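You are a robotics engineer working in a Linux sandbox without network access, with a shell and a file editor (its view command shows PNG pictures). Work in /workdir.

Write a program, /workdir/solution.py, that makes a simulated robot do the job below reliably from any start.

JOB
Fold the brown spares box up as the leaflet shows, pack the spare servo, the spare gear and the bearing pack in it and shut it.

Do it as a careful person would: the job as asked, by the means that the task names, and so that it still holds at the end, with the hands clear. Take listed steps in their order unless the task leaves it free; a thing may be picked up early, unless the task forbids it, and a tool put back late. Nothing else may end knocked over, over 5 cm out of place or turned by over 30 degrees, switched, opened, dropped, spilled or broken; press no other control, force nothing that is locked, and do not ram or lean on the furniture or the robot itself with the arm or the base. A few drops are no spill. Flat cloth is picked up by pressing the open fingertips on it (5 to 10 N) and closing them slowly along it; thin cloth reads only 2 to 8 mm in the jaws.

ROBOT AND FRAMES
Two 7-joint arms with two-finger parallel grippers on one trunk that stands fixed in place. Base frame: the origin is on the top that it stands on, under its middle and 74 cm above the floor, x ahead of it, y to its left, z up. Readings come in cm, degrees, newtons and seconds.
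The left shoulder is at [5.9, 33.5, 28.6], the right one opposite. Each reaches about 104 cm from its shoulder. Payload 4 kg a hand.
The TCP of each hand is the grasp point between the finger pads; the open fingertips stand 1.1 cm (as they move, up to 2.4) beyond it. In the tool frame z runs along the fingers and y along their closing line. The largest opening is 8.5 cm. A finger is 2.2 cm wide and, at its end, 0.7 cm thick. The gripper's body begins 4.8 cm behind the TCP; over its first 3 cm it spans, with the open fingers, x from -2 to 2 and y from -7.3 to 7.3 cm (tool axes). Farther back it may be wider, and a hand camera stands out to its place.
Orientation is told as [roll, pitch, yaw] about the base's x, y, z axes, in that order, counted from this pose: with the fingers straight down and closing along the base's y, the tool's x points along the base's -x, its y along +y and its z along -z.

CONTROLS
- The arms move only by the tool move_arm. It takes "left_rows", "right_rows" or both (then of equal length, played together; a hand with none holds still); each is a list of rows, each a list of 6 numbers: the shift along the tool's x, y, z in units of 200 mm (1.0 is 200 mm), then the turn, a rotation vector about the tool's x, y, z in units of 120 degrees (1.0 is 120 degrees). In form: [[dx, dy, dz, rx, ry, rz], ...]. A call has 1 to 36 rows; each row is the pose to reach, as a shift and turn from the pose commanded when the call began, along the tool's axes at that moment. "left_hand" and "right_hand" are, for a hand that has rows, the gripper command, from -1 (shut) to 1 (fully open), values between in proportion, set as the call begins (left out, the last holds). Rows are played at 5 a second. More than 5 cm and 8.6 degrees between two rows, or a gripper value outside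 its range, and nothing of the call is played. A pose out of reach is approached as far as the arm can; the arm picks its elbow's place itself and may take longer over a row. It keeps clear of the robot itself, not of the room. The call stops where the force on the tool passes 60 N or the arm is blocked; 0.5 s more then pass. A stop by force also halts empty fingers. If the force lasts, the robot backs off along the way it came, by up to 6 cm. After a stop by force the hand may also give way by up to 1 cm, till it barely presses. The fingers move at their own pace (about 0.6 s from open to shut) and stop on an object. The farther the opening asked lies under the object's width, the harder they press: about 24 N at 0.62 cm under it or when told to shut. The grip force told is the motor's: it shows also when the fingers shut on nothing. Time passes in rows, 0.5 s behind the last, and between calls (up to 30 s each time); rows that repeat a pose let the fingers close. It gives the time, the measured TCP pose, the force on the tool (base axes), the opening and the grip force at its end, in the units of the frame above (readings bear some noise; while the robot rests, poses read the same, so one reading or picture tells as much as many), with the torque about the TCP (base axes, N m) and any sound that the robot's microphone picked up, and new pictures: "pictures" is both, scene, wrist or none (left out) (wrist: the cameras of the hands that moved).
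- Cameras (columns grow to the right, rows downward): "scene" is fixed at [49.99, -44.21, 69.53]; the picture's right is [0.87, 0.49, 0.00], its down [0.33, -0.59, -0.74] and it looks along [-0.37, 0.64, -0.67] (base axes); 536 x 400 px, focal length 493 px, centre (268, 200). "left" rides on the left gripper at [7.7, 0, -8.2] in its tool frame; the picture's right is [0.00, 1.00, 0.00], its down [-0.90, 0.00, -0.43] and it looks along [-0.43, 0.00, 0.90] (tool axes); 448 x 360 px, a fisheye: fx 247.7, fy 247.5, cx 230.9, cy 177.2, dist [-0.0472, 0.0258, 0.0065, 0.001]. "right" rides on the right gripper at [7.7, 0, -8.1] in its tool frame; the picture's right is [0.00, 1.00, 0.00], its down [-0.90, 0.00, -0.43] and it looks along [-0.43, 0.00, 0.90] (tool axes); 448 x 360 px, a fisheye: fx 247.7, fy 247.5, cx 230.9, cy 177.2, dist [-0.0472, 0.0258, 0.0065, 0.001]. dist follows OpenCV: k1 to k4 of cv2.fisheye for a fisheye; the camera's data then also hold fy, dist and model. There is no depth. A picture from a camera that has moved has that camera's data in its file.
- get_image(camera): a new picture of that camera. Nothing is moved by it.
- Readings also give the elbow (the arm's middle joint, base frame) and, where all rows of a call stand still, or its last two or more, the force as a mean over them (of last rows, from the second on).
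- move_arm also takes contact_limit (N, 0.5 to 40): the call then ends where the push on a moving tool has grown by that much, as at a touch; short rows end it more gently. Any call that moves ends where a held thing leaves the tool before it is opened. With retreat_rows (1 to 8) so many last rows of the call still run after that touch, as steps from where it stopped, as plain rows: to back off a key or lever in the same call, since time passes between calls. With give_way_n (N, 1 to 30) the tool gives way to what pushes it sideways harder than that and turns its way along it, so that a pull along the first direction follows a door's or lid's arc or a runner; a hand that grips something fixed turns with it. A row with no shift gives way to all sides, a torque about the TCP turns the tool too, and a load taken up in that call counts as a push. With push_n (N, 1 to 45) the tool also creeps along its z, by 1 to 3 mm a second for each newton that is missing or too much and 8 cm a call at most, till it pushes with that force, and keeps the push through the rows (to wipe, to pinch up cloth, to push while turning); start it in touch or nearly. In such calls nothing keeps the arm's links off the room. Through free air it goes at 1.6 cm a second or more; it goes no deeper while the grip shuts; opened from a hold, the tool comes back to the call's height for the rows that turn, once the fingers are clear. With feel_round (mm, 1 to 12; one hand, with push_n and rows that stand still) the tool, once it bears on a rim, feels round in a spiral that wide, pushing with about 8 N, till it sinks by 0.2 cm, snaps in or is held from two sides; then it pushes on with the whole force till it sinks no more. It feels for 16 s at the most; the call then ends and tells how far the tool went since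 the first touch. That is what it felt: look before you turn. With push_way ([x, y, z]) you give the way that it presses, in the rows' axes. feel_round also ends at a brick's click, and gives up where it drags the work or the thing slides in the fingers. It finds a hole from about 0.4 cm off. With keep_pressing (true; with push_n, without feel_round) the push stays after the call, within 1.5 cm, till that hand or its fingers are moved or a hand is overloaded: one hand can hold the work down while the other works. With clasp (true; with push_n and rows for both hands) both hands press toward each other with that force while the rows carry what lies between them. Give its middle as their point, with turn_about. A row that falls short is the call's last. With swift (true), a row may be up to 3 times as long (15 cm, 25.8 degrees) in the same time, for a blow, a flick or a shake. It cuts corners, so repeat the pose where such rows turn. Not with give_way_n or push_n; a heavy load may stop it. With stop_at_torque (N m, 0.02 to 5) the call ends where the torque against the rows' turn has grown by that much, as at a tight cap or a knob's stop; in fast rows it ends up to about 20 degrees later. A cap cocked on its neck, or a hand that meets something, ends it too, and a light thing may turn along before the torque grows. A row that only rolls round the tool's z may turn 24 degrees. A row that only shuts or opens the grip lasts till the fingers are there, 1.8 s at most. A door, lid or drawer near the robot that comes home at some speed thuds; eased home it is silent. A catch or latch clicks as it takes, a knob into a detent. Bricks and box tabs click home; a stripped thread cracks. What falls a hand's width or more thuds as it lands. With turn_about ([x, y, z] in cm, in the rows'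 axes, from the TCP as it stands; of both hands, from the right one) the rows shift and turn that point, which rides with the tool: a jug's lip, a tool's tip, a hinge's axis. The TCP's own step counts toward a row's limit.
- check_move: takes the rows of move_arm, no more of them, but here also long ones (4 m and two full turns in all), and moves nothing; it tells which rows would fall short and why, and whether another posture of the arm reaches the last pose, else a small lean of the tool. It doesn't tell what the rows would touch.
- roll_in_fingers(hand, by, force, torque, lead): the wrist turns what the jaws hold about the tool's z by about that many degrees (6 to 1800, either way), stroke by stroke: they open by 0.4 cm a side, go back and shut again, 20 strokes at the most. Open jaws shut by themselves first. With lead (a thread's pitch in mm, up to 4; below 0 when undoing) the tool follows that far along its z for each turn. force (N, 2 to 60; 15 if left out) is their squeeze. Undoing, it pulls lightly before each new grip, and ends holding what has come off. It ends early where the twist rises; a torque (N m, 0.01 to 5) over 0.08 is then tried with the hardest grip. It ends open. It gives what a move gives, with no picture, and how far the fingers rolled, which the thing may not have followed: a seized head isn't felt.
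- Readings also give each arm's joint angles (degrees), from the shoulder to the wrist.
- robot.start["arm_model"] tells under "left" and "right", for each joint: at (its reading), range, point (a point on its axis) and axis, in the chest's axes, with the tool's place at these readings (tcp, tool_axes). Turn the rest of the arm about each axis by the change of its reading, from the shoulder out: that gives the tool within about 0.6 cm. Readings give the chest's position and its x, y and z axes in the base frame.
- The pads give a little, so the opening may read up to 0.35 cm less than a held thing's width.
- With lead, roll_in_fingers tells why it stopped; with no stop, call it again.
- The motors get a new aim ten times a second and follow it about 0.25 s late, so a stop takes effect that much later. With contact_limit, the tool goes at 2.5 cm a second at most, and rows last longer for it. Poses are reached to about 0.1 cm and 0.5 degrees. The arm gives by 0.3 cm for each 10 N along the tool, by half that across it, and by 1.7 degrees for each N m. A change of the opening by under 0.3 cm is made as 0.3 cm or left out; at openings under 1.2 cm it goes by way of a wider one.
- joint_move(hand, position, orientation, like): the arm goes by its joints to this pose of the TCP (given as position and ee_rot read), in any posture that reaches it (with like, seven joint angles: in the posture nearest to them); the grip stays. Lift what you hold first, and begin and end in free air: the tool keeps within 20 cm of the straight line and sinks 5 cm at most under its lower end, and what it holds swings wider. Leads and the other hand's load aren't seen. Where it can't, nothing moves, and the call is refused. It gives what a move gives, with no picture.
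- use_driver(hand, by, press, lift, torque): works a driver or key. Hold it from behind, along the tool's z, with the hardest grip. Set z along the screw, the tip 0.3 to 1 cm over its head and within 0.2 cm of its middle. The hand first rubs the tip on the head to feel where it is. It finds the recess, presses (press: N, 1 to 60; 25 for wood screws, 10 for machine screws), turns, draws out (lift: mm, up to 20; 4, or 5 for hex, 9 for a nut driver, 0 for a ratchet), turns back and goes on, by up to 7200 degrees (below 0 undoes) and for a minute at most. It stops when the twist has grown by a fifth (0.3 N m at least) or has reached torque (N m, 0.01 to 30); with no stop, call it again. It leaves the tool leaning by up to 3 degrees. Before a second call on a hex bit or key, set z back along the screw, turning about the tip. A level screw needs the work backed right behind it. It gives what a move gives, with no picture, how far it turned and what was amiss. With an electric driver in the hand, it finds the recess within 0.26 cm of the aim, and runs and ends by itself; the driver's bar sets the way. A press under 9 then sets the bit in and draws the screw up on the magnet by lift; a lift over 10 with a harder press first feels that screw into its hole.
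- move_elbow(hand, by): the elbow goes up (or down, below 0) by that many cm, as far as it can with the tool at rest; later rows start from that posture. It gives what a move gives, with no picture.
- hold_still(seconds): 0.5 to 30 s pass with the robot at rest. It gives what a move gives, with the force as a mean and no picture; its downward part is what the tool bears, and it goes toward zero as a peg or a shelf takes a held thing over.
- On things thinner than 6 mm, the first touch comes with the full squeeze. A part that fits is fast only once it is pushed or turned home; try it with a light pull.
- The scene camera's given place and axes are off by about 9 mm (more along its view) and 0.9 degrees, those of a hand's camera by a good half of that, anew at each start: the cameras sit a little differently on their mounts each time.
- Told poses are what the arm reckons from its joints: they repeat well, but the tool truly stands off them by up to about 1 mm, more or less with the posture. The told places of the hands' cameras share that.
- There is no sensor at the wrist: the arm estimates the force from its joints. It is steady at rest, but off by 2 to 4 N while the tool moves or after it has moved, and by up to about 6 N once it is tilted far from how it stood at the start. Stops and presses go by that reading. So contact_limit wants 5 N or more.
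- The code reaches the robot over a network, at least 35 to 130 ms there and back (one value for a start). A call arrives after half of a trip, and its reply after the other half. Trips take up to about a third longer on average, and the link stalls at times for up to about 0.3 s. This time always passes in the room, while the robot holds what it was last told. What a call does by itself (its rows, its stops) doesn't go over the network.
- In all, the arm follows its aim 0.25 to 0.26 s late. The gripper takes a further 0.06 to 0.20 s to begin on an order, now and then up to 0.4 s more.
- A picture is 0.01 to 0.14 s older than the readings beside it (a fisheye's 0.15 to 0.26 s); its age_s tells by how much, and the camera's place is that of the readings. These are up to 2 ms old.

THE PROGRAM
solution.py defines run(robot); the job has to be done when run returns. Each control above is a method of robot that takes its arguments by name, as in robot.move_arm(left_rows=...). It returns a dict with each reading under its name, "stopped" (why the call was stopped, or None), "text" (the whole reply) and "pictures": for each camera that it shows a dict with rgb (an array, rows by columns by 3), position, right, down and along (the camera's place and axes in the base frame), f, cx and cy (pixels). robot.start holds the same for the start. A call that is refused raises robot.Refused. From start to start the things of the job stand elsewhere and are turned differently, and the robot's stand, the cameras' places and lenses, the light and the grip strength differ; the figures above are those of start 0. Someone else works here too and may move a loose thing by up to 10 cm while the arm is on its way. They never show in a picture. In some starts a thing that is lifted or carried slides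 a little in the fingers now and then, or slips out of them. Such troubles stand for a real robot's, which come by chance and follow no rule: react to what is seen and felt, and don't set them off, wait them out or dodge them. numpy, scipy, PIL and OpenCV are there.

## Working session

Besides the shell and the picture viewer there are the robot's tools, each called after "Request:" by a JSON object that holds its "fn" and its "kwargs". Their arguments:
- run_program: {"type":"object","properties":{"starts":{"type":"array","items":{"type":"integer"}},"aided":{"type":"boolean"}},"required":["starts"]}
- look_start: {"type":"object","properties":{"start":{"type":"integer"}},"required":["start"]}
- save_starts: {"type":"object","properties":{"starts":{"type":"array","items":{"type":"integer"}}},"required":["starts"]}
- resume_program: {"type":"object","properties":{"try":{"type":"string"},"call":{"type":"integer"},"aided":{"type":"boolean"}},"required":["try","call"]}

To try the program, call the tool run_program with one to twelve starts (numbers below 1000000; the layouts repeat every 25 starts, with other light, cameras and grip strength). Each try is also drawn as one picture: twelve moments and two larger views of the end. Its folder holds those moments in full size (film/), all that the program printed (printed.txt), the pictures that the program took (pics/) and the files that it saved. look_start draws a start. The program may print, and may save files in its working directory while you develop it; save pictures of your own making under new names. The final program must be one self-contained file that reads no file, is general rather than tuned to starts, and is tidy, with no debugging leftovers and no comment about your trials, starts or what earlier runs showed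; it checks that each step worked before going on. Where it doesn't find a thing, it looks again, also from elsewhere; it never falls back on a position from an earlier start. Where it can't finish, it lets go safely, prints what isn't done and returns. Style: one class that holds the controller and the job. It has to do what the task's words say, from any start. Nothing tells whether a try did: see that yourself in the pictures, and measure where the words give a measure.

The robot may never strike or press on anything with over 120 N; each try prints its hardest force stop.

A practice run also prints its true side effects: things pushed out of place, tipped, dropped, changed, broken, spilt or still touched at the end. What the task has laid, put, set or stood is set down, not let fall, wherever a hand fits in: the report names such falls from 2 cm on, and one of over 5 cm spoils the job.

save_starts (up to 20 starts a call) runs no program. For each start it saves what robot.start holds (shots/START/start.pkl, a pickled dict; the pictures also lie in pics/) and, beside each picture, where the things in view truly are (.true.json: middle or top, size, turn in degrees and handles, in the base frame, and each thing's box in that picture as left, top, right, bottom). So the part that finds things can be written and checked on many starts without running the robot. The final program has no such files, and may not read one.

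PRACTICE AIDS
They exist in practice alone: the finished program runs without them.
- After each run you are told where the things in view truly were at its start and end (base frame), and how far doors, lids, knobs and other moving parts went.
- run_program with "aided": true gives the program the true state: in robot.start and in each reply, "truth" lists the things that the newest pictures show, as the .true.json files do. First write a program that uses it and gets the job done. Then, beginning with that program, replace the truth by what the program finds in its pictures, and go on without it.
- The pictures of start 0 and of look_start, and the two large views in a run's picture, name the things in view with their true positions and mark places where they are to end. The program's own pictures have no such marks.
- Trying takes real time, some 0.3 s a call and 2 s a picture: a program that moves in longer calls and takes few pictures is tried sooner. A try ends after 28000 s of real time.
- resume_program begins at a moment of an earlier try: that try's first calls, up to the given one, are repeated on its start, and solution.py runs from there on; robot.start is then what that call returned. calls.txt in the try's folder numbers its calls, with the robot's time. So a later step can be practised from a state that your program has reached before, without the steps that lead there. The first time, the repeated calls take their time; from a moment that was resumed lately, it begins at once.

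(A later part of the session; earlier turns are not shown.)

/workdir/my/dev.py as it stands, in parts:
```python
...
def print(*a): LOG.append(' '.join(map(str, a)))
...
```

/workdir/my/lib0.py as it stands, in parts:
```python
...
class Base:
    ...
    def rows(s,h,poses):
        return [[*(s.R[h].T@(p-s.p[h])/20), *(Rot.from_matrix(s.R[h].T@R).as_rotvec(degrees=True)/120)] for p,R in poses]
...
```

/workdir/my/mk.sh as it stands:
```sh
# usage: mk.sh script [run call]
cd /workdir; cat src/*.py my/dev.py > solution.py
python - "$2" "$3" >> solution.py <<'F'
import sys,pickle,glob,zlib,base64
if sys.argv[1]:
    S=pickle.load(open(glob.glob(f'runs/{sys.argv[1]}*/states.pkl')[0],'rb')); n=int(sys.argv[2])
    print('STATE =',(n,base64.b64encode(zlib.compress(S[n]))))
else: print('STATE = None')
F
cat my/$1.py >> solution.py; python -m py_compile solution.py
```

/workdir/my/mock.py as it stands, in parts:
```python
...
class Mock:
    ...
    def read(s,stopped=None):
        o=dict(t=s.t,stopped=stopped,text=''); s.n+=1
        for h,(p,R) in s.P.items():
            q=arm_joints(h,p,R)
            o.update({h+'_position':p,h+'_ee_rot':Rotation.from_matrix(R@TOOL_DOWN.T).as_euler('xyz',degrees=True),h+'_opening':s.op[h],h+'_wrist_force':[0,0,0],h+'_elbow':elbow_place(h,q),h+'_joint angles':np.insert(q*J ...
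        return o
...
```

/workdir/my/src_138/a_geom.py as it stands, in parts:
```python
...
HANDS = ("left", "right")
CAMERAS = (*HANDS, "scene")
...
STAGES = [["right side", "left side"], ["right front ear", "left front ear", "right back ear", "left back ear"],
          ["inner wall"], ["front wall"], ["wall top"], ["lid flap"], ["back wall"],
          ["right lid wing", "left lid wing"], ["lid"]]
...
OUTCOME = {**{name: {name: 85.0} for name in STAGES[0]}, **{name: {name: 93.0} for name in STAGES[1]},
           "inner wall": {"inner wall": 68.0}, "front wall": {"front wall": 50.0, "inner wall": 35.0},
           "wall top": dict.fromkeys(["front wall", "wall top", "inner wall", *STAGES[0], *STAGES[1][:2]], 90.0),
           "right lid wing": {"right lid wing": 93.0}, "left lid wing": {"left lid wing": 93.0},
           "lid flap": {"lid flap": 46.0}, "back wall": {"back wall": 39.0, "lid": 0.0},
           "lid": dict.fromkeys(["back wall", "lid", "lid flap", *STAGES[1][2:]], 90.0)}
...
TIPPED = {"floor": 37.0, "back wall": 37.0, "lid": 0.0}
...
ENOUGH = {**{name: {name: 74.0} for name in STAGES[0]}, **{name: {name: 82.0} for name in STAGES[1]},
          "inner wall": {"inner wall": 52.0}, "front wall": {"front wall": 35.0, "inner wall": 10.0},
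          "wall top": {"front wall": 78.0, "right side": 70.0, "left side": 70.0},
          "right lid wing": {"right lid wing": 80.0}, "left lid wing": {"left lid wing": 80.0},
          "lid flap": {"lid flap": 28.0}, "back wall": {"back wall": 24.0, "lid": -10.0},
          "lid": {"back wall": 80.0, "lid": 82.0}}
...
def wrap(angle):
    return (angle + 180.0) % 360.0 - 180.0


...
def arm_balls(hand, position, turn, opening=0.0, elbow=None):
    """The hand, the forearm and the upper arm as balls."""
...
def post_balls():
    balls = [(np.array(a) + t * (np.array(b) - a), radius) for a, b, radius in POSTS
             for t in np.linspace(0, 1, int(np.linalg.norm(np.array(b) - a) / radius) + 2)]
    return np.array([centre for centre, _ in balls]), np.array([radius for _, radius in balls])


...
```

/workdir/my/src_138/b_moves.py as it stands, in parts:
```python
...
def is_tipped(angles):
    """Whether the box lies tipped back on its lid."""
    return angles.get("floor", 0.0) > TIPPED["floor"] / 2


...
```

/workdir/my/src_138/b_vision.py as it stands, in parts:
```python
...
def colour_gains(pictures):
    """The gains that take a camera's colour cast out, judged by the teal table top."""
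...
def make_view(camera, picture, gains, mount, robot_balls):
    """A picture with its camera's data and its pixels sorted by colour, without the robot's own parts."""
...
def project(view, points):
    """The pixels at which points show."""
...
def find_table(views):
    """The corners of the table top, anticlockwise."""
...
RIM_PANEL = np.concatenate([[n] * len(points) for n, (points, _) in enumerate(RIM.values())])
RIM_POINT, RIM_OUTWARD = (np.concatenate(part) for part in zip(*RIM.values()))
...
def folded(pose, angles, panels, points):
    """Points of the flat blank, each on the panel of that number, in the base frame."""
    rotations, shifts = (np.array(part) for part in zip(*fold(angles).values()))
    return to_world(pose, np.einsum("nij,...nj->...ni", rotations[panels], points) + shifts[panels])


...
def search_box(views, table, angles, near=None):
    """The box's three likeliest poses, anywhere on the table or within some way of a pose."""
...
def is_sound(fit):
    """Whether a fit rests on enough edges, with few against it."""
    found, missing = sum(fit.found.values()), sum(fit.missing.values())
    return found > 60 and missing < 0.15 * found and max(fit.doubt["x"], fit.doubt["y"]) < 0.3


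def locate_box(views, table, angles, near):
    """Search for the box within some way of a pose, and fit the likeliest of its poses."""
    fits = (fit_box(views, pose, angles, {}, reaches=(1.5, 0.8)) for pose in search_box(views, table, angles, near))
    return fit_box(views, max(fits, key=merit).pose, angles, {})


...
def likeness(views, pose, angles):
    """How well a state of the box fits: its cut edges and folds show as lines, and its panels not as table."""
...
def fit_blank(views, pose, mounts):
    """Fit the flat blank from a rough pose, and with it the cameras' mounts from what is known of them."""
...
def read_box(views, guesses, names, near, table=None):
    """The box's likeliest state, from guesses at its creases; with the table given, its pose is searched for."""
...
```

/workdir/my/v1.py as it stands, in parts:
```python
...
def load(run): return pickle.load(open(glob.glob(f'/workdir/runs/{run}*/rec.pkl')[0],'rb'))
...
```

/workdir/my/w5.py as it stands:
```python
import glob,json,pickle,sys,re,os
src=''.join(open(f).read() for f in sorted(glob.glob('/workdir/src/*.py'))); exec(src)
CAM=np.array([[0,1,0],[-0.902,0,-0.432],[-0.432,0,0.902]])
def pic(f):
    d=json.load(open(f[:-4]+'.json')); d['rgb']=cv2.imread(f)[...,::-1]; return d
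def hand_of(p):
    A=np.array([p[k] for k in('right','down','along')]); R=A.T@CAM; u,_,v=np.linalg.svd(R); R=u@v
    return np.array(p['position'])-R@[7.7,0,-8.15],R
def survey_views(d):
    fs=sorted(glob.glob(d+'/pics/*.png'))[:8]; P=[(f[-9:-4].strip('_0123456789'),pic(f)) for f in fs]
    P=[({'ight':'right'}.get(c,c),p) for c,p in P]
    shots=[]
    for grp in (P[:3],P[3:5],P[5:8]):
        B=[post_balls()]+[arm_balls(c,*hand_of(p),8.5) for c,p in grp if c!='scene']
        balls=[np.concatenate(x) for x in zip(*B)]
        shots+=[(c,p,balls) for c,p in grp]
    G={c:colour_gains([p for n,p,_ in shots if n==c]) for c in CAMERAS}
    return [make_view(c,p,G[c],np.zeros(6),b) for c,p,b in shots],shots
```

```bash
cd /workdir && cat > my/r1.py <<'E'
exec(open('/workdir/my/w5.py').read())
np.set_printoptions(suppress=True, precision=1, linewidth=200)
class Replay:
    def __init__(s,d):
        s.d=d; s.fs={int(f.split('/')[-1].split('_')[0]):f for f in glob.glob(d+'/pics/*.png') if not f.split('/')[-1].startswith('000')}
        fs=sorted(glob.glob(d+'/pics/000*.png'))+[s.fs[k] for k in sorted(s.fs)[:5]]
        P=[(f.split('_')[-1][:-4],pic(f)) for f in fs]; shots=[]
        for grp in (P[:3],P[3:5],P[5:8]):
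            B=[post_balls()]+[arm_balls(c,*hand_of(p),8.5) for c,p in grp if c!='scene']
            shots+=[(c,p,[np.concatenate(x) for x in zip(*B)]) for c,p in grp]
        s.G={c:colour_gains([p for n,p,_ in shots if n==c]) for c in CAMERAS}
        s.M={c:np.zeros(6) for c in CAMERAS}
        views=[make_view(c,p,s.G[c],s.M[c],b) for c,p,b in shots]; s.table=find_table(views)
        fit=max((fit_blank(views,p,s.M) for p in search_box(views,s.table,{})),key=lambda f:f.likeness); s.M=fit.mounts; s.pose=fit.pose
    def views(s,*nos,opening=0.0):
        out=[]
        for n in nos:
            c=s.fs[n].split('_')[-1][:-4]; B=[post_balls()]
            for h in HANDS:
                k=min((k for k in s.fs if s.fs[k].endswith(h+'.png') and k<=n+2),key=lambda k:abs(k-n)); B.append(arm_balls(h,*hand_of(pic(s.fs[k])),opening))
            v=make_view(c,pic(s.fs[n]),s.G[c],s.M[c],[np.concatenate(x) for x in zip(*B)]); v.rgb=pic(s.fs[n])['rgb']; out.append(v)
        return out
def upto(name):
    a={}
    for st in STAGES:
        for n in st:
            if n==name: return a
            a.update(OUTCOME[n])
def desc(views,f): return f"{f.pose} fl {f.angles.get('floor',0):.0f} bw {f.angles.get('back wall',0):.0f} lid {f.angles.get('lid',0):.0f} found {sum(f.found.values())} miss {sum(f.missing.values())} e {f.error:.2f} dx {f.doubt['x']:.2f} {f.doubt['y']:.2f} like {likeness(views,f.pose,f.angles):.0f} sound {is_sound(f)}"
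def draw(views,*states):
    ims=[]
    for v in views:
        im=v.rgb[...,::-1].copy()
        for (pose,ang),col in zip(states,((0,0,255),(255,255,0),(0,255,0))):
            for q in project(v,folded(pose,ang,RIM_PANEL,RIM_POINT)).astype(int):
                if abs(q).max()<1000: cv2.circle(im,tuple(map(int,q)),1,col,-1)
        ims.append(cv2.resize(im,(448,360)))
    return np.hstack(ims)
E
cat > my/r2.py <<'E'
exec(open('/workdir/my/r1.py').read())
R=Replay('runs/139_start9020'); print(R.pose,R.M)
A=upto('lid')
for nos in ((777,778,779),(807,808,809),(813,820,822),(846,847,848),(909,910,911),(934,935,936),(957,958,959)):
    V=R.views(*nos); print(nos)
    for fl in (0,37):
        g={**A,'floor':fl}
        for p in search_box(V,R.table,g,np.array([33,32,180.]))[:2]:
            f=read_box(V,[g],[],p); print('   ',desc(V,f))
E
python my/r2.py
```

```text
[ 12.5 -14.8 176.5] {'left': array([ 0.5,  0.2, -0.3,  0.1,  0.3, -0.2]), 'right': array([ 0.4,  0.5, -0.4,  0.5, -0.5, -0.2]), 'scene': array([ 0.1, -0.2,  0. , -0.9, -0.2,  0.3])}
(777, 778, 779)
    [ 32.3  33.3 176.6] fl 0 bw 36 lid 0 found 102 miss 26 e 0.43 dx 0.04 0.05 like 298 sound False
    [ 32.2  29.9 201.8] fl 0 bw 44 lid 0 found 31 miss 63 e 0.83 dx 0.12 0.10 like -381 sound False
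    [ 29.   34.9 192.9] fl 37 bw 37 lid 0 found 37 miss 45 e 0.63 dx 0.29 0.33 like -503 sound False
    [ 29.8  33.2 190.6] fl 28 bw 34 lid 0 found 39 miss 59 e 0.39 dx 0.20 0.16 like -450 sound False
(807, 808, 809)
    [ 29.2  26.6 199.9] fl 0 bw 29 lid 0 found 51 miss 75 e 0.61 dx 0.12 0.11 like -543 sound False
    [ 31.8  29.4 175.9] fl 0 bw 1 lid 0 found 128 miss 154 e 0.83 dx 0.13 0.06 like -744 sound False
    [ 32.2  33.3 175.8] fl 40 bw 40 lid 0 found 200 miss 10 e 0.70 dx 0.07 0.08 like 422 sound True
    [ 32.2  33.3 175.8] fl 40 bw 40 lid 0 found 200 miss 10 e 0.71 dx 0.08 0.08 like 420 sound True
(813, 820, 822)
    [ 32.9  31.4 167.6] fl 0 bw 43 lid 0 found 61 miss 73 e 1.27 dx 0.08 0.20 like -601 sound False
    [ 32.8  40.3 135.4] fl 0 bw 39 lid 0 found 16 miss 16 e 0.66 dx 1.16 1.90 like -385 sound False
    [ 35.4  41.8 170.3] fl 34 bw 40 lid 0 found 43 miss 33 e 0.57 dx 0.19 0.25 like -620 sound False
    [ 32.2  33.8 176.2] fl 46 bw 47 lid 0 found 124 miss 10 e 1.11 dx 0.08 0.10 like -102 sound True
(846, 847, 848)
    [ 24.3  32.  192.5] fl 0 bw 47 lid 0 found 95 miss 14 e 0.54 dx 0.13 0.05 like 248 sound True
    [ 24.3  32.  192.5] fl 0 bw 47 lid 0 found 95 miss 15 e 0.54 dx 0.13 0.05 like 248 sound False
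    [ 20.8  37.1 202.3] fl 37 bw 38 lid 0 found 25 miss 49 e 0.37 dx 0.42 0.75 like -259 sound False
    [ 22.1  45.4 185.7] fl 37 bw 39 lid 0 found 10 miss 43 e 0.38 dx 0.63 1.86 like -191 sound False
(909, 910, 911)
    [ 26.1  31.6 190.4] fl 0 bw 40 lid 0 found 74 miss 39 e 0.22 dx 0.33 0.13 like 62 sound False
    [ 25.3  31.9 194.8] fl 0 bw 27 lid 0 found 75 miss 40 e 0.24 dx 0.21 0.09 like 197 sound False
    [ 21.4  39.5 200.7] fl 34 bw 34 lid 0 found 61 miss 24 e 0.51 dx 0.47 0.92 like -136 sound False
    [ 20.5  40.4 202.2] fl 39 bw 38 lid 0 found 48 miss 13 e 0.45 dx 0.31 0.46 like -183 sound False
(934, 935, 936)
    [ 32.   33.1 177.1] fl 0 bw 17 lid 0 found 170 miss 3 e 0.65 dx 0.07 0.10 like 497 sound True
    [ 30.8  31.5 197. ] fl 0 bw 40 lid 0 found 26 miss 115 e 0.37 dx 0.11 0.26 like -694 sound False
    [ 30.7  35.7 183.7] fl 14 bw 18 lid 0 found 62 miss 69 e 0.54 dx 0.29 0.65 like -252 sound False
    [ 32.   33.  177.2] fl -1 bw 17 lid 0 found 170 miss 2 e 0.56 dx 0.06 0.09 like 504 sound True
(957, 958, 959)
    [ 32.   33.1 176.6] fl 0 bw 13 lid 0 found 206 miss 12 e 0.76 dx 0.04 0.04 like 532 sound True
    [ 32.   33.1 176.6] fl 0 bw 13 lid 0 found 204 miss 11 e 0.75 dx 0.04 0.04 like 531 sound True
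    [ 32.   33.1 176.5] fl -0 bw 12 lid 0 found 201 miss 8 e 0.72 dx 0.04 0.05 like 528 sound True
    [ 32.   33.1 176.5] fl -0 bw 13 lid 0 found 201 miss 9 e 0.71 dx 0.04 0.05 like 530 sound True
```

```bash
cd /workdir && cat > my/r2.py <<'E'
exec(open('/workdir/my/r1.py').read())
R=Replay('runs/139_start9020')
def look(V,angles,pose,step,likely=True):
    guesses=[{**angles,**OUTCOME[step]},angles][::1 if likely else -1] if step else [angles]
    slopes=[0.0,angles['floor']] if is_tipped(angles) else [0.0]
    guesses=[{**g,'floor':s} for s in slopes for g in guesses]
    for t in (None,R.table):
        f=read_box(V,guesses,list(ENOUGH.get(step,())),pose,t); print('   ',t is not None,desc(V,f))
        if is_sound(f): return f
    return f
A={**upto('lid'),**TIPPED,'right lid wing':0.0}; P=np.array([32.3,33.3,176.6]); rows=[]
V1=R.views(807,808,809); f1=look(V1,A,P,'right lid wing')
V2=R.views(813,820,822); f2=look(V2,A,f1.pose,'right lid wing'); rows.append(draw(V2,(f2.pose,f2.angles),(f1.pose,f1.angles)))
f3=look(V1+V2,A,f1.pose,'right lid wing')
A={**upto('lid'),'back wall':20}; P=np.array([32,33.1,177.])
V1=R.views(957,958,959); f1=look(V1,A,P,'lid')
V2=R.views(965,970,972); f2=look(V2,A,f1.pose,'lid'); rows.append(draw(V2,(f2.pose,f2.angles),(f1.pose,f1.angles)))
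f3=look(V1+V2,A,f1.pose,'lid')
cv2.imwrite('my/m.png',np.vstack(rows))
E
python my/r2.py
```

```text
    False [ 32.2  33.4 175.7] fl 40 bw 41 lid 0 found 205 miss 4 e 0.60 dx 0.07 0.08 like 447 sound True
    False [ 32.2  33.8 176.2] fl 46 bw 47 lid 0 found 134 miss 7 e 1.06 dx 0.08 0.09 like -91 sound True
    False [ 32.2  33.5 175.8] fl 41 bw 42 lid 0 found 305 miss 4 e 0.82 dx 0.05 0.07 like 574 sound True
    False [ 32.   33.1 176.6] fl 0 bw 11 lid 3 found 205 miss 5 e 0.76 dx 0.04 0.04 like 540 sound True
    False [ 32.1  32.9 177. ] fl 0 bw 10 lid 3 found 216 miss 0 e 0.76 dx 0.05 0.05 like 384 sound True
    False [ 32.   33.1 177.1] fl 0 bw 8 lid 7 found 400 miss 8 e 0.64 dx 0.03 0.03 like 959 sound True
```

View /workdir/my/m.png

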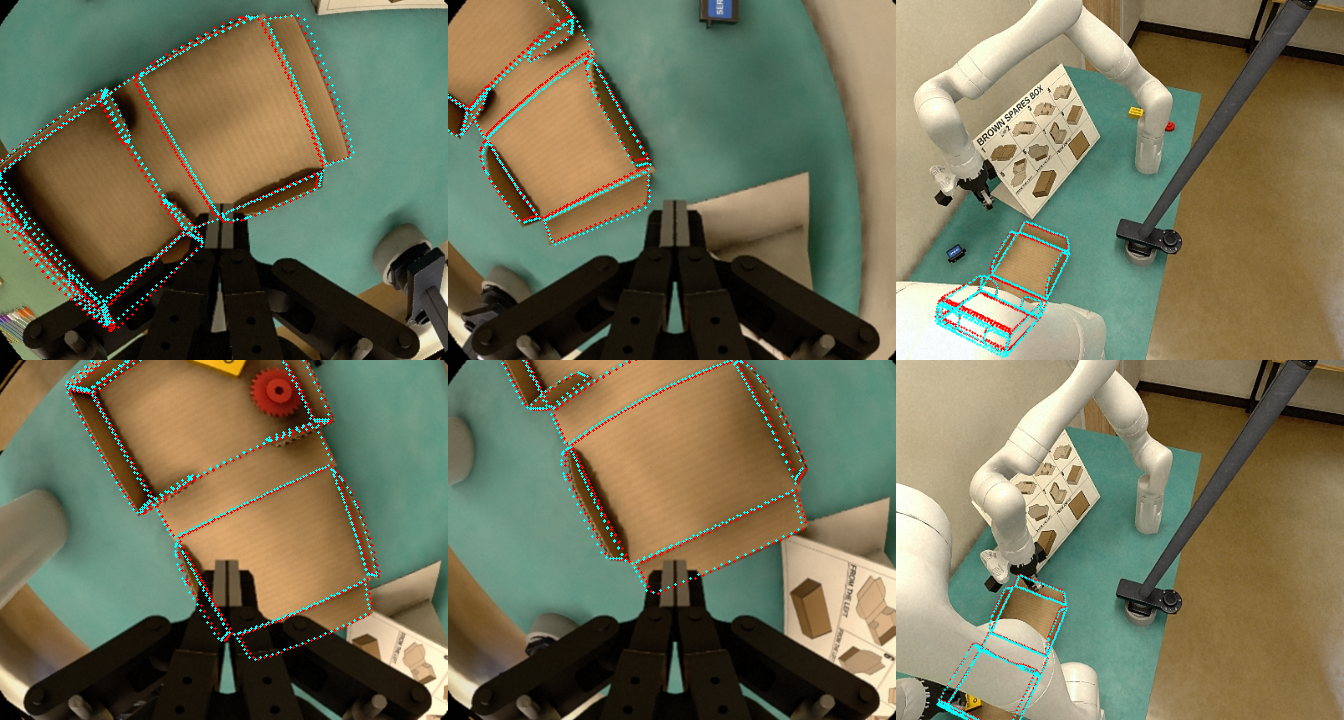

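```bash
cd /workdir && cat > my/r3.py <<'E'
exec(open('/workdir/my/r1.py').read())
import time
def V_of(r): return [make_view(c,{**q,'rgb':cv2.imdecode(q['rgb'],1)},r['gains'][c],r['mounts'][c],b) for c,q,b in r['shots']]
def look(V,angles,pose,step,table,likely=True):
    guesses=[{**angles,**OUTCOME[step]},angles][::1 if likely else -1] if step else [angles]
    slopes=[0.0,angles['floor']] if is_tipped(angles) else [0.0]
    guesses=[{**g,'floor':s} for s in slopes for g in guesses]
    for t in (None,table):
        f=read_box(V,guesses,list(ENOUGH.get(step,())),pose,t)
        if is_sound(f): break
    f.like=likeness(V,f.pose,f.angles); f.searched=t is not None
    return f
if __name__=='__main__':
  for d in sorted(glob.glob(f'runs/{sys.argv[1]}_*')):
    R=pickle.load(open(d+'/rec.pkl','rb'))
    for a,b in zip(R,R[1:]):
        if not b['close']: continue
        V1,V2=V_of(a),V_of(b); p,T=b['truth']; st=b['step']; o=f"{d[5:]} {b['n']} {st} truth {[round(T.get(k,-1)) for k in ENOUGH[st]]}"
        for V,pr in ((V1,a['prior']),(V2,b['prior']),(V1[:2]+V2,b['prior'])):
            f=look(V,pr[1],pr[0],st,b['table'])
            o+=f" | e {np.abs(wrap(f.pose-p))@[1,1,.2] if p is not None else -1:.1f} fl {f.angles['floor']:.0f} {[round(f.angles[k]) for k in ENOUGH[st]]} {sum(f.found.values())}/{sum(f.missing.values())} L {f.like:.0f}{' S' if f.searched else ''}{'' if is_sound(f) else ' UNSOUND'}"
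        print(o,flush=True)
E
(OMP_NUM_THREADS=1 nohup python my/r3.py 132 > my/r3_132.txt 2>&1 &); sh my/mk.sh jv
```

```text
(no output)
```

Request:
{"fn": "run_program", "kwargs": {"starts": [9020], "aided": true}}

```text
start 9020: the program ran to its end; ended at 1594 s after 874 calls; force stops 0; side effects: none; picture: runs/140_start9020/film.png
truly, at the start (base frame, cm): brown spares box middle [12.4, -15.0, 0.2], turned 177.0 degrees; spare servo middle [15.4, 21.7, 1.0], turned 127.0 degrees; brown spares box inside top [12.4, -15.1, 0.3], turned 177.0 degrees; spare gear middle [1.0, 9.4, 1.0], turned 35.0 degrees; bearing pack middle [16.9, -56.8, 1.1], turned 1.0 degrees; box leaflet middle [41.5, -22.0, 13.3], turned -103.0 degrees; brown spares box left front ear middle [25.0, -5.4, 0.2], turned to -0.0 degrees (shut 90.0, open 0.0); brown spares box left lid wing middle [22.3, -35.5, 0.2], turned to 0.0 degrees (shut 90.0, open 0.0); brown spares box left side middle [24.5, -15.6, 0.2], turned to 0.0 degrees (shut 90.0, open 0.0)
truly, at the end (base frame, cm): brown spares box inside top [27.7, 18.4, 0.3], turned -33.0 degrees; box leaflet middle [41.5, -22.0, 13.3], turned -103.0 degrees
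truly, parts that move: brown spares box left front ear turns from 90 (shut) to 0 (open) degrees: -0 at the start, -6.6 to 160.4 on the way, 89.6 at the end; brown spares box left lid wing turns from 90 (shut) to 0 (open) degrees: 0 at the start, 0 to 155.1 on the way, 92 at the end; brown spares box left side turns from 90 (shut) to 0 (open) degrees: 0 at the start, 0 to 137.7 on the way, 89.6 at the end; brown spares box inner wall turns from 90 (shut) to 0 (open) degrees: 0 at the start, 0 to 125.5 on the way, 93.1 at the end; brown spares box wall top turns from 90 (shut) to 0 (open) degrees: -0 at the start, -2.1 to 89.8 on the way, 86.3 at the end; brown spares box front wall turns from 90 (shut) to 0 (open) degrees: -0 at the start, -0.1 to 91.8 on the way, 89.4 at the end; brown spares box right front ear turns from 90 (shut) to 0 (open) degrees: -0 at the start, -13.4 to 161.6 on the way, 89.6 at the end; brown spares box right side turns from 90 (shut) to 0 (open) degrees: 0 at the start, 0 to 141 on the way, 89.9 at the end
FINISHED
```

```bash
cd /workdir && ls runs/139_start9020/pics/*.png | xargs -n1 basename | sort -n | head -75 | sed 's/.png//;s/_left/L/;s/_right/R/;s/_scene/S/' | tr '\n' ' '; echo; cat my/r3_132.txt
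```

```text
000L 000R 000S 005L 006R 012L 013R 014S 019L 035L 036R 037S 049R 062L 094L 095R 096S 104L 105R 106S 115L 116R 117S 123L 130L 138L 151R 157R 163R 165S 182L 183R 184S 211L 212R 213S 222L 223R 224S 233L 234R 235S 242L 243R 244S 270L 271R 272S 285L 286R 287S 307L 308R 309S 318L 319R 320S 338L 339R 340S 346L 347R 348S 366L 367R 368S 378L 379R 380S 398L 399R 400S 409L 410R 411S 
132_start6004 633 back wall truth [37, 3] | e 0.4 fl 0 [38, 1] 185/0 L 537 | e 0.5 fl 0 [31, 11] 292/0 L 664 | e 0.4 fl 0 [32, 9] 387/0 L 965
132_start6005 557 back wall truth [39, 0] | e 0.1 fl 0 [35, 6] 173/4 L 264 | e 0.2 fl 0 [31, 10] 326/0 L 593 | e 0.2 fl 0 [32, 9] 423/5 L 813
132_start6008 521 back wall truth [35, 8] | e 0.4 fl 0 [37, 4] 165/2 L 389 | e 0.3 fl 0 [30, 15] 297/0 L 554 | e 0.3 fl 0 [27, 17] 390/2 L 752
132_start6008 578 right lid wing truth [97] | e 0.4 fl 0 [100] 286/0 L 462 | e 0.4 fl -1 [92] 277/0 L 489 | e 0.3 fl 0 [96] 430/0 L 765
132_start6009 531 back wall truth [37, 4] | e 0.5 fl 0 [37, 2] 252/2 L 522 | e 0.4 fl 0 [33, 9] 377/0 L 749 | e 0.5 fl 0 [32, 9] 471/1 L 1035
132_start6010 601 back wall truth [41, 0] | e 0.1 fl 0 [40, 2] 168/1 L 587 | e 0.1 fl 0 [38, 4] 323/0 L 819 | e 0.1 fl 0 [37, 5] 441/4 L 1145
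132_start6010 654 left lid wing truth [95] | e 2.2 fl 38 [96] 200/4 L 488 | e 2.0 fl 38 [94] 196/0 L 448 | e 2.1 fl 37 [95] 336/3 L 805
132_start6010 747 right lid wing truth [94] | e 2.4 fl 39 [90] 185/0 L 565 | e 3.2 fl 40 [116] 218/18 L 391 | e 2.3 fl 38 [116] 260/0 L 976
132_start6012 686 back wall truth [38, 3] | e 0.3 fl 0 [41, -2] 90/7 L 230 | e 0.1 fl 0 [35, 11] 151/0 L 388 | e 0.2 fl 0 [34, 9] 248/2 L 624
132_start6013 582 back wall truth [37, 6] | e 0.2 fl 0 [32, 11] 139/0 L 361 | e 0.4 fl 0 [35, 9] 252/0 L 622 | e 0.3 fl 0 [31, 11] 343/1 L 878
132_start6013 661 right lid wing truth [98] | e 1.8 fl 36 [102] 195/0 L 483 | e 1.7 fl 36 [96] 269/0 L 562 | e 1.7 fl 36 [100] 334/3 L 794
132_start6013 752 left lid wing truth [95] | e 1.6 fl 36 [96] 313/0 L 512 | e 1.5 fl 36 [94] 310/0 L 437 | e 1.5 fl 36 [95] 438/0 L 707
132_start6015 603 back wall truth [38, 3] | e 0.2 fl 0 [32, 11] 269/9 L 427 | e 0.2 fl 0 [34, 8] 407/7 L 573 | e 0.2 fl 0 [34, 8] 520/6 L 829
132_start6015 658 right lid wing truth [96] | e 1.6 fl 36 [94] 294/3 L 440 | e 1.8 fl 36 [95] 404/1 L 503 | e 1.7 fl 36 [96] 553/4 L 776
132_start6017 609 back wall truth [39, 2] | e 0.4 fl 0 [40, 1] 207/9 L 338 | e 0.4 fl 0 [36, 6] 343/11 L 516 | e 0.4 fl 0 [36, 6] 437/13 L 754
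132_start6017 662 left lid wing truth [96] | e 2.1 fl 36 [96] 222/2 L 448 | e 2.2 fl 36 [97] 365/1 L 446 | e 2.2 fl 35 [97] 433/2 L 702
132_start6017 742 right lid wing truth [94] | e 1.8 fl 36 [97] 273/1 L 410 | e 3.4 fl 48 [117] 288/22 L 85 | e 1.9 fl 37 [95] 472/4 L 720
132_start6019 547 back wall truth [37, 4] | e 0.2 fl 0 [31, 12] 197/0 L 386 | e 0.3 fl 0 [30, 15] 312/0 L 532 | e 0.4 fl 0 [30, 14] 398/0 L 739
132_start6021 619 back wall truth [38, 3] | e 0.2 fl 0 [38, 3] 160/3 L 349 | e 0.3 fl 0 [35, 7] 359/2 L 566 | e 0.3 fl 0 [35, 7] 378/3 L 776
132_start6021 671 right lid wing truth [96] | e 1.9 fl 38 [96] 313/5 L 309 | e 1.6 fl 37 [95] 372/0 L 386 | e 1.7 fl 37 [95] 472/5 L 597
132_start6021 782 left lid wing truth [96] | e 1.6 fl 37 [97] 278/0 L 266 | e 1.6 fl 37 [96] 341/0 L 477 | e 1.6 fl 38 [96] 471/0 L 633
132_start6022 533 back wall truth [37, 4] | e 0.2 fl 0 [39, 1] 328/7 L 444 | e 0.5 fl 0 [31, 12] 347/0 L 554 | e 0.3 fl 0 [31, 10] 500/10 L 819
```

```bash
cd /workdir && cat > my/r2.py <<'E'
exec(open('/workdir/my/r3.py').read().split("if __name__")[0])
R=Replay('runs/139_start9020')
V=R.views(115,116,117); P=read_box(V,[{}],[],search_box(V,R.table,{})[0]).pose
V=R.views(123,130,138,151,157,163,165); f=fit_blank(V,P,R.M); print(P,desc(V,f),f.mounts); R.M=f.mounts
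pickle.dump(R.M,open('my/m9020.pkl','wb'))
def show(V,angles,pose,step,likely=True):
    guesses=[{**angles,**OUTCOME[step]},angles][::1 if likely else -1] if step else [angles]
    slopes=[0.0,angles['floor']] if is_tipped(angles) else [0.0]
    guesses=[{**g,'floor':s} for s in slopes for g in guesses]
    for t in (None,R.table):
        for g in guesses:
            f=read_box(V,[g],list(ENOUGH.get(step,())),pose,t); print('   ',t is not None,g['floor'],desc(V,f),[round(f.angles[k]) for k in ENOUGH[step]])
    return look(V,angles,pose,step,R.table,likely)
A={**upto('lid'),**TIPPED,'right lid wing':0.0}; P=np.array([32.3,33.3,176.6]); rows=[]
V1=R.views(807,808,809); f1=look(V1,A,P,'right lid wing',R.table); print(desc(V1,f1))
V2=R.views(813,820,822); f2=show(V2,A,f1.pose,'right lid wing'); print(desc(V2,f2)); rows.append(draw(V2,(f2.pose,f2.angles),(f1.pose,f1.angles)))
for bw in (0,8,20):
  A={**upto('lid'),'back wall':bw}; P=np.array([32,33.1,177.]); print(bw)
  V2=R.views(965,970,972); f2=show(V2,A,P,'lid')
cv2.imwrite('my/m.png',np.vstack(rows))
E
python my/r2.py
```

```text
[ 10.8  -5.4 178.2] [ 10.7  -5.4 178. ] fl 0 bw 0 lid 0 found 552 miss 1 e 0.28 dx 0.03 0.03 like 484 sound True {'left': array([ 0.7,  0.2, -0.3,  0.1,  0.4, -0.1]), 'right': array([ 0.1,  0.4, -0.1,  0.6, -0.8, -0. ]), 'scene': array([ 0.1, -0.1,  0.1, -0.9, -0.3,  0.3])}
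[ 32.1  33.1 175.9] fl 39 bw 40 lid 0 found 203 miss 6 e 0.46 dx 0.06 0.08 like 434 sound True
    False 0.0 [ 32.9  31.3 167.7] fl 0 bw 43 lid 0 found 60 miss 71 e 1.17 dx 0.08 0.21 like -623 sound False [92]
    False 0.0 [ 32.9  31.3 167.7] fl 0 bw 43 lid 0 found 60 miss 72 e 1.17 dx 0.08 0.21 like -621 sound False [72]
    False 37.0 [ 32.1  33.8 176.3] fl 48 bw 48 lid 0 found 121 miss 2 e 0.69 dx 0.08 0.07 like -84 sound True [120]
    False 37.0 [ 32.1  33.8 176.3] fl 48 bw 49 lid 0 found 130 miss 9 e 0.64 dx 0.08 0.07 like -115 sound True [98]
    True 0.0 [ 32.1  39.  127.1] fl 0 bw 38 lid 0 found 20 miss 20 e 0.49 dx 0.14 0.31 like -351 sound False [92]
    True 0.0 [ 32.1  39.  127.1] fl 0 bw 38 lid 0 found 20 miss 20 e 0.49 dx 0.14 0.31 like -351 sound False [0]
    True 37.0 [ 32.1  33.8 176.3] fl 47 bw 48 lid 0 found 121 miss 2 e 0.70 dx 0.08 0.07 like -84 sound True [120]
    True 37.0 [ 32.1  33.8 176.3] fl 47 bw 47 lid 0 found 128 miss 9 e 0.69 dx 0.08 0.07 like -111 sound True [97]
[ 32.1  33.8 176.3] fl 48 bw 48 lid 0 found 121 miss 2 e 0.69 dx 0.08 0.07 like -84 sound True
0
    False 0.0 [ 32.   33.  176.8] fl 0 bw 95 lid 120 found 66 miss 0 e 0.27 dx 0.04 0.07 like 175 sound True [95, 120]
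    False 0.0 [ 32.   32.9 177. ] fl 0 bw 7 lid 7 found 216 miss 0 e 0.43 dx 0.04 0.04 like 382 sound True [7, 7]
    True 0.0 [ 32.7  19.5 162.9] fl 0 bw 118 lid 100 found 30 miss 40 e 0.73 dx 0.12 0.43 like -407 sound False [118, 100]
    True 0.0 [ 32.   32.9 177. ] fl 0 bw 7 lid 7 found 216 miss 0 e 0.43 dx 0.04 0.04 like 382 sound True [7, 7]
8
    False 0.0 [ 32.   33.  176.8] fl 0 bw 95 lid 120 found 66 miss 0 e 0.27 dx 0.04 0.07 like 175 sound True [95, 120]
    False 0.0 [ 32.   32.9 177. ] fl 0 bw 8 lid 6 found 219 miss 0 e 0.44 dx 0.04 0.04 like 382 sound True [8, 6]
    True 0.0 [ 32.7  19.5 162.9] fl 0 bw 118 lid 100 found 30 miss 40 e 0.73 dx 0.12 0.43 like -407 sound False [118, 100]
    True 0.0 [ 32.   32.9 177. ] fl 0 bw 8 lid 6 found 219 miss 0 e 0.44 dx 0.04 0.04 like 382 sound True [8, 6]
20
    False 0.0 [ 32.   33.  176.8] fl 0 bw 95 lid 120 found 66 miss 0 e 0.27 dx 0.04 0.07 like 175 sound True [95, 120]
    False 0.0 [ 32.   32.9 177. ] fl 0 bw 8 lid 6 found 219 miss 0 e 0.44 dx 0.04 0.04 like 382 sound True [8, 6]
    True 0.0 [ 32.7  19.5 162.9] fl 0 bw 118 lid 100 found 30 miss 40 e 0.73 dx 0.12 0.43 like -407 sound False [118, 100]
    True 0.0 [ 33.7  20.8 265.7] fl 0 bw 119 lid -1 found 28 miss 11 e 0.95 dx 0.08 0.10 like -52 sound False [119, -1]
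```

```bash
cd /workdir && ls runs/139_start9020/pics/*.png | xargs -n1 basename | sort -n | tail -n +76 | sed 's/.png//;s/_left/L/;s/_right/R/;s/_scene/S/' | tr '\n' ' '; echo; python - <<'E'
import cv2,glob,numpy as np
fs=sorted(glob.glob('/workdir/runs/139_start9020/pics/*_left.png'),key=lambda f:int(f.split('/')[-1].split('_')[0]))
fs=[f for f in fs if 520<int(f.split('/')[-1].split('_')[0])<765]
ims=[]
for f in fs:
    im=cv2.resize(cv2.imread(f),(224,180)); cv2.putText(im,f.split('/')[-1][:3],(3,15),0,0.5,(0,255,255),2); ims.append(im)
while len(ims)%6: ims.append(ims[0]*0)
cv2.imwrite('/workdir/my/m.png',np.vstack([np.hstack(ims[i:i+6]) for i in range(0,len(ims),6)]))
E
```

```text
437L 438R 439S 446L 447R 448S 467L 468R 469S 477L 478R 479S 524L 525R 526S 538L 539R 540S 567L 568R 569S 575L 576R 577S 594L 595R 596S 600L 604L 606S 613L 614R 615S 632L 633R 634S 638L 646R 652R 657R 659S 669L 670R 671S 698L 699R 700S 708L 713L 715S 726L 727R 728S 732L 740R 747L 748R 749S 753L 764L 765R 766S 770L 777L 778R 779S 807L 808R 809S 813L 820R 822S 830L 846L 847R 848S 857R 874L 875R 876S 882R 898L 899R 900S 909L 910R 911S 915L 916R 917S 926L 927R 928S 934L 935R 936S 957L 958R 959S 965R 970R 972S 
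```

View /workdir/my/m.png

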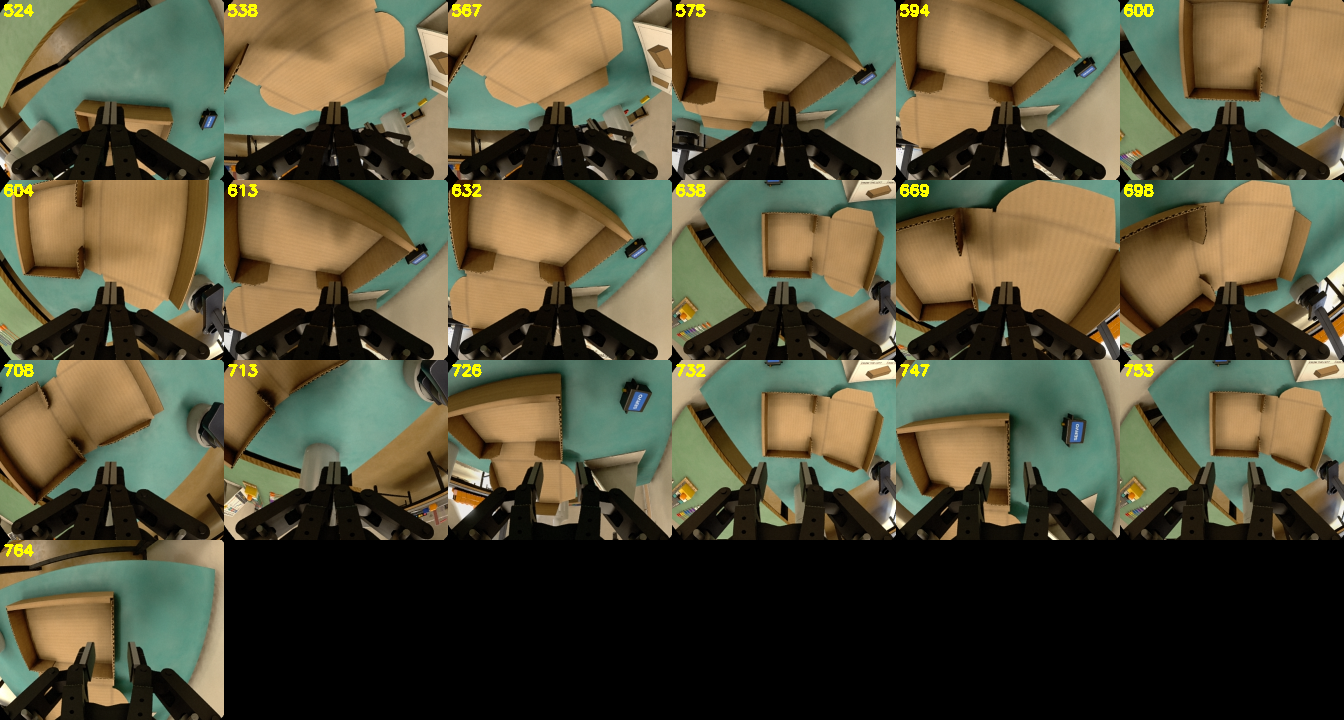

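```bash
cd /workdir && cat > my/r2.py <<'E'
exec(open('/workdir/my/r3.py').read().split("if __name__")[0])
R=Replay('runs/139_start9020'); R.M=pickle.load(open('my/m9020.pkl','rb'))
A=upto('wall top'); V=R.views(477,478,479); P=locate_box(V,R.table,A,None).pose; rows=[]
def go(nos,step=None,upd=True,pic=False):
    global A,P
    V=R.views(*nos); f=look(V,A,P,step,R.table); print(nos,step,desc(V,f),f.searched,{k:round(f.angles[k]) for k in ENOUGH.get(step,())},{k:int(v) for k,v in f.missing.items() if v>2})
    if pic: rows.append(draw(V,(f.pose,f.angles)))
    if is_sound(f):
        P=f.pose
        if upd:
            A=f.angles
            if step: A.update({c:a for c,a in OUTCOME[step].items() if c not in ENOUGH[step]})
go((477,478,479)); go((524,525,526),'wall top'); go((538,539,540)); go((567,568,569),'lid flap',pic=True); go((575,576,577)); go((594,595,596),'back wall',False); go((600,604,606),'back wall',pic=True)
go((613,614,615)); go((632,633,634),'back wall',False)
cv2.imwrite('my/m.png',np.vstack(rows))
E
python my/r2.py
```

```text
(477, 478, 479) None [ 33.1  24.7 148. ] fl 0 bw 0 lid 0 found 126 miss 7 e 0.81 dx 0.06 0.06 like 261 sound True False {} {'inner wall': 4}
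(524, 525, 526) wall top [ 33.6  24.7 147.6] fl 0 bw 0 lid 0 found 216 miss 0 e 0.52 dx 0.05 0.05 like 357 sound True False {'front wall': 89, 'right side': 88, 'left side': 86} {}
(538, 539, 540) None [ 33.7  24.6 147.4] fl 0 bw 0 lid 0 found 275 miss 6 e 0.51 dx 0.06 0.05 like 166 sound True False {} {'left lid wing': 4}
(567, 568, 569) lid flap [ 33.7  24.7 147.4] fl 0 bw 0 lid 0 found 256 miss 7 e 0.45 dx 0.06 0.05 like 268 sound True False {'lid flap': 45} {'left lid wing': 5}
(575, 576, 577) None [ 33.5  24.7 147.8] fl 0 bw 0 lid 0 found 229 miss 0 e 0.49 dx 0.08 0.06 like 407 sound True False {} {}
(594, 595, 596) back wall [ 33.6  24.6 147.8] fl 0 bw 34 lid 6 found 163 miss 9 e 0.67 dx 0.10 0.11 like 324 sound True False {'back wall': 34, 'lid': 6} {'lid flap': 6, 'right lid wing': 3}
(600, 604, 606) back wall [ 33.8  24.6 147.6] fl 0 bw 24 lid 21 found 303 miss 6 e 0.47 dx 0.05 0.03 like 490 sound True False {'back wall': 24, 'lid': 21} {'lid flap': 5}
(613, 614, 615) None [ 33.6  24.7 148.9] fl 0 bw 22 lid 21 found 110 miss 2 e 0.73 dx 0.10 0.08 like 295 sound True False {} {}
(632, 633, 634) back wall [ 33.7  24.6 148. ] fl 0 bw 35 lid 5 found 164 miss 32 e 0.70 dx 0.09 0.09 like 254 sound False True {'back wall': 35, 'lid': 5} {'lid flap': 29, 'right lid wing': 3}
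```

View /workdir/my/m.png

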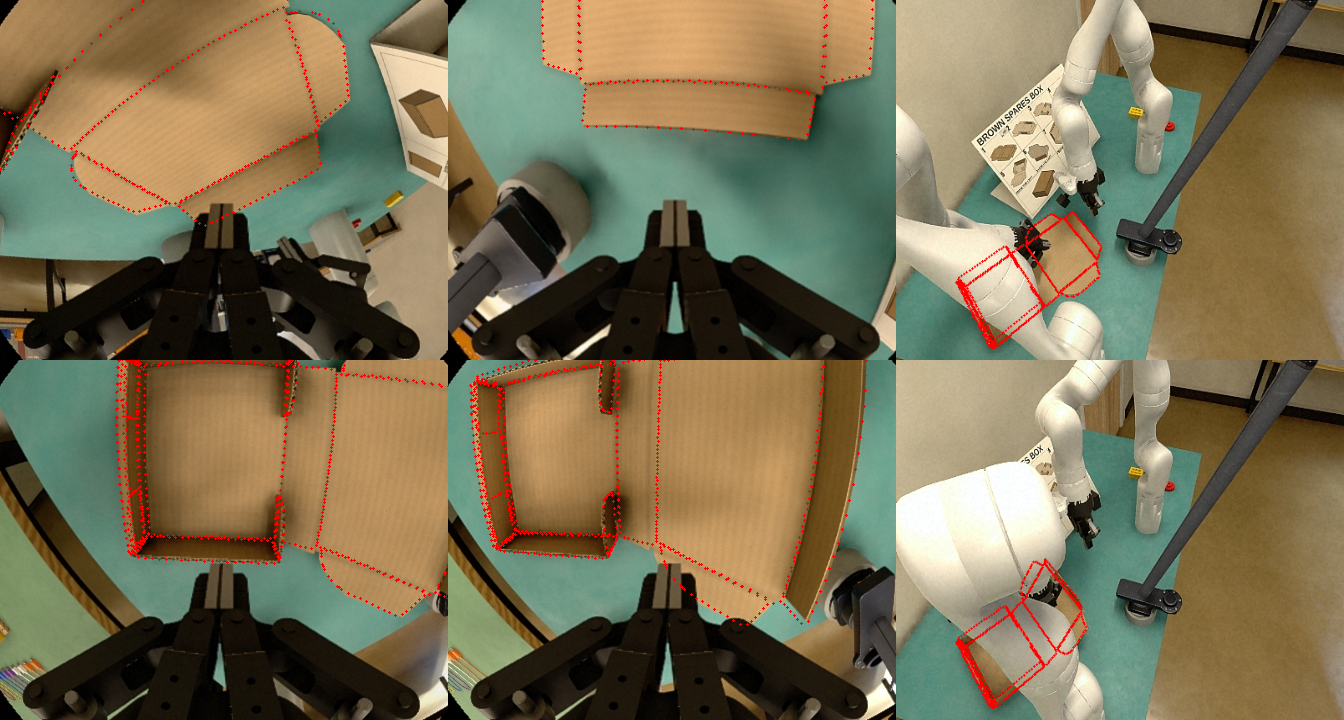

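```bash
cd /workdir && python - <<'E'
import pickle,glob
for d in sorted(glob.glob('runs/132_*')+glob.glob('runs/136_*')+glob.glob('runs/140_*')+glob.glob('runs/126_*')):
    R=pickle.load(open(d+'/rec.pkl','rb')); o=d[5:]; on=False; last=None
    for r in R:
        on|= r['step']=='lid flap'
        T=r['truth'][1]
        if on and 'lid flap' in T:
            s=(round(T['lid flap']),round(r['prior'][1].get('lid flap',0)))
            if r['step'] or last is None or abs(s[0]-last[0])>1: o+=f" {''.join(w[0] for w in (r['step'] or '-').split())}:{s[0]}/{s[1]}"
            last=s
    print(o)
E
```

```text
126_start6000 lf:46/0 bw:49/46 rlw:49/46 llw:49/46 l:84/46
126_start6001 lf:51/0 bw:52/50 rlw:51/50 llw:51/50 l:84/50
126_start6002 lf:52/0 bw:52/36 rlw:51/36 llw:50/36 l:84/36
126_start6003 lf:46/0 bw:50/49 rlw:50/49 llw:50/49 l:84/49
126_start6006 lf:52/0 bw:53/53 rlw:52/53 llw:52/53 llw:52/53 l:84/53
126_start6007 lf:46/0 bw:50/46 rlw:50/46 l:83/46
126_start6011 lf:53/0 bw:53/54 l:85/54
126_start6014 lf:52/0 bw:52/51 rlw:52/51 llw:52/51 l:85/51
126_start6016 lf:52/0 bw:52/55 llw:52/55 rlw:52/55 l:84/55
126_start6018 lf:44/0 bw:54/48 llw:54/48 rlw:54/48 l:84/48
126_start6020 lf:42/0 bw:52/44 rlw:52/44 llw:52/44 l:84/44
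126_start6023 lf:52/0 bw:52/56 llw:52/56 l:88/56
132_start6004 lf:45/0 bw:50/46 bw:50/46 rlw:50/46
132_start6005 lf:44/0 bw:54/43 bw:54/43
132_start6008 lf:44/0 bw:49/44 bw:49/44 rlw:49/44 rlw:49/44
132_start6009 lf:45/0 bw:52/46 bw:52/46 rlw:51/46
132_start6010 lf:51/0 bw:51/50 bw:51/50 llw:50/50 llw:50/50 rlw:50/50 l:84/50
132_start6012 lf:45/0 bw:50/43 bw:50/43
132_start6013 lf:46/0 bw:49/45 bw:49/45 rlw:49/45 rlw:49/45 llw:48/45 l:84/45
132_start6015 lf:46/0 bw:51/47 bw:51/47 rlw:50/47 rlw:50/47 llw:50/47
132_start6017 lf:46/0 bw:50/44 bw:50/44 llw:50/44 llw:50/44 rlw:49/44 l:84/44
132_start6019 lf:45/0 bw:50/47 bw:50/47 rlw:50/47
132_start6021 lf:49/0 bw:50/50 bw:50/50 rlw:49/50 llw:49/50 l:83/50
132_start6022 lf:46/0 bw:50/45 bw:50/45
136_start7002 lf:52/0 bw:52/51 bw:52/51 rlw:52/51 rlw:52/51 llw:52/51 llw:52/51 l:91/51 l:91/51 l:91/90 l:91/90 -:84/90 l:84/90
136_start7004
140_start9020 lf:53/0 bw:53/41 bw:53/41 rlw:52/41 llw:52/41 l:85/41
```

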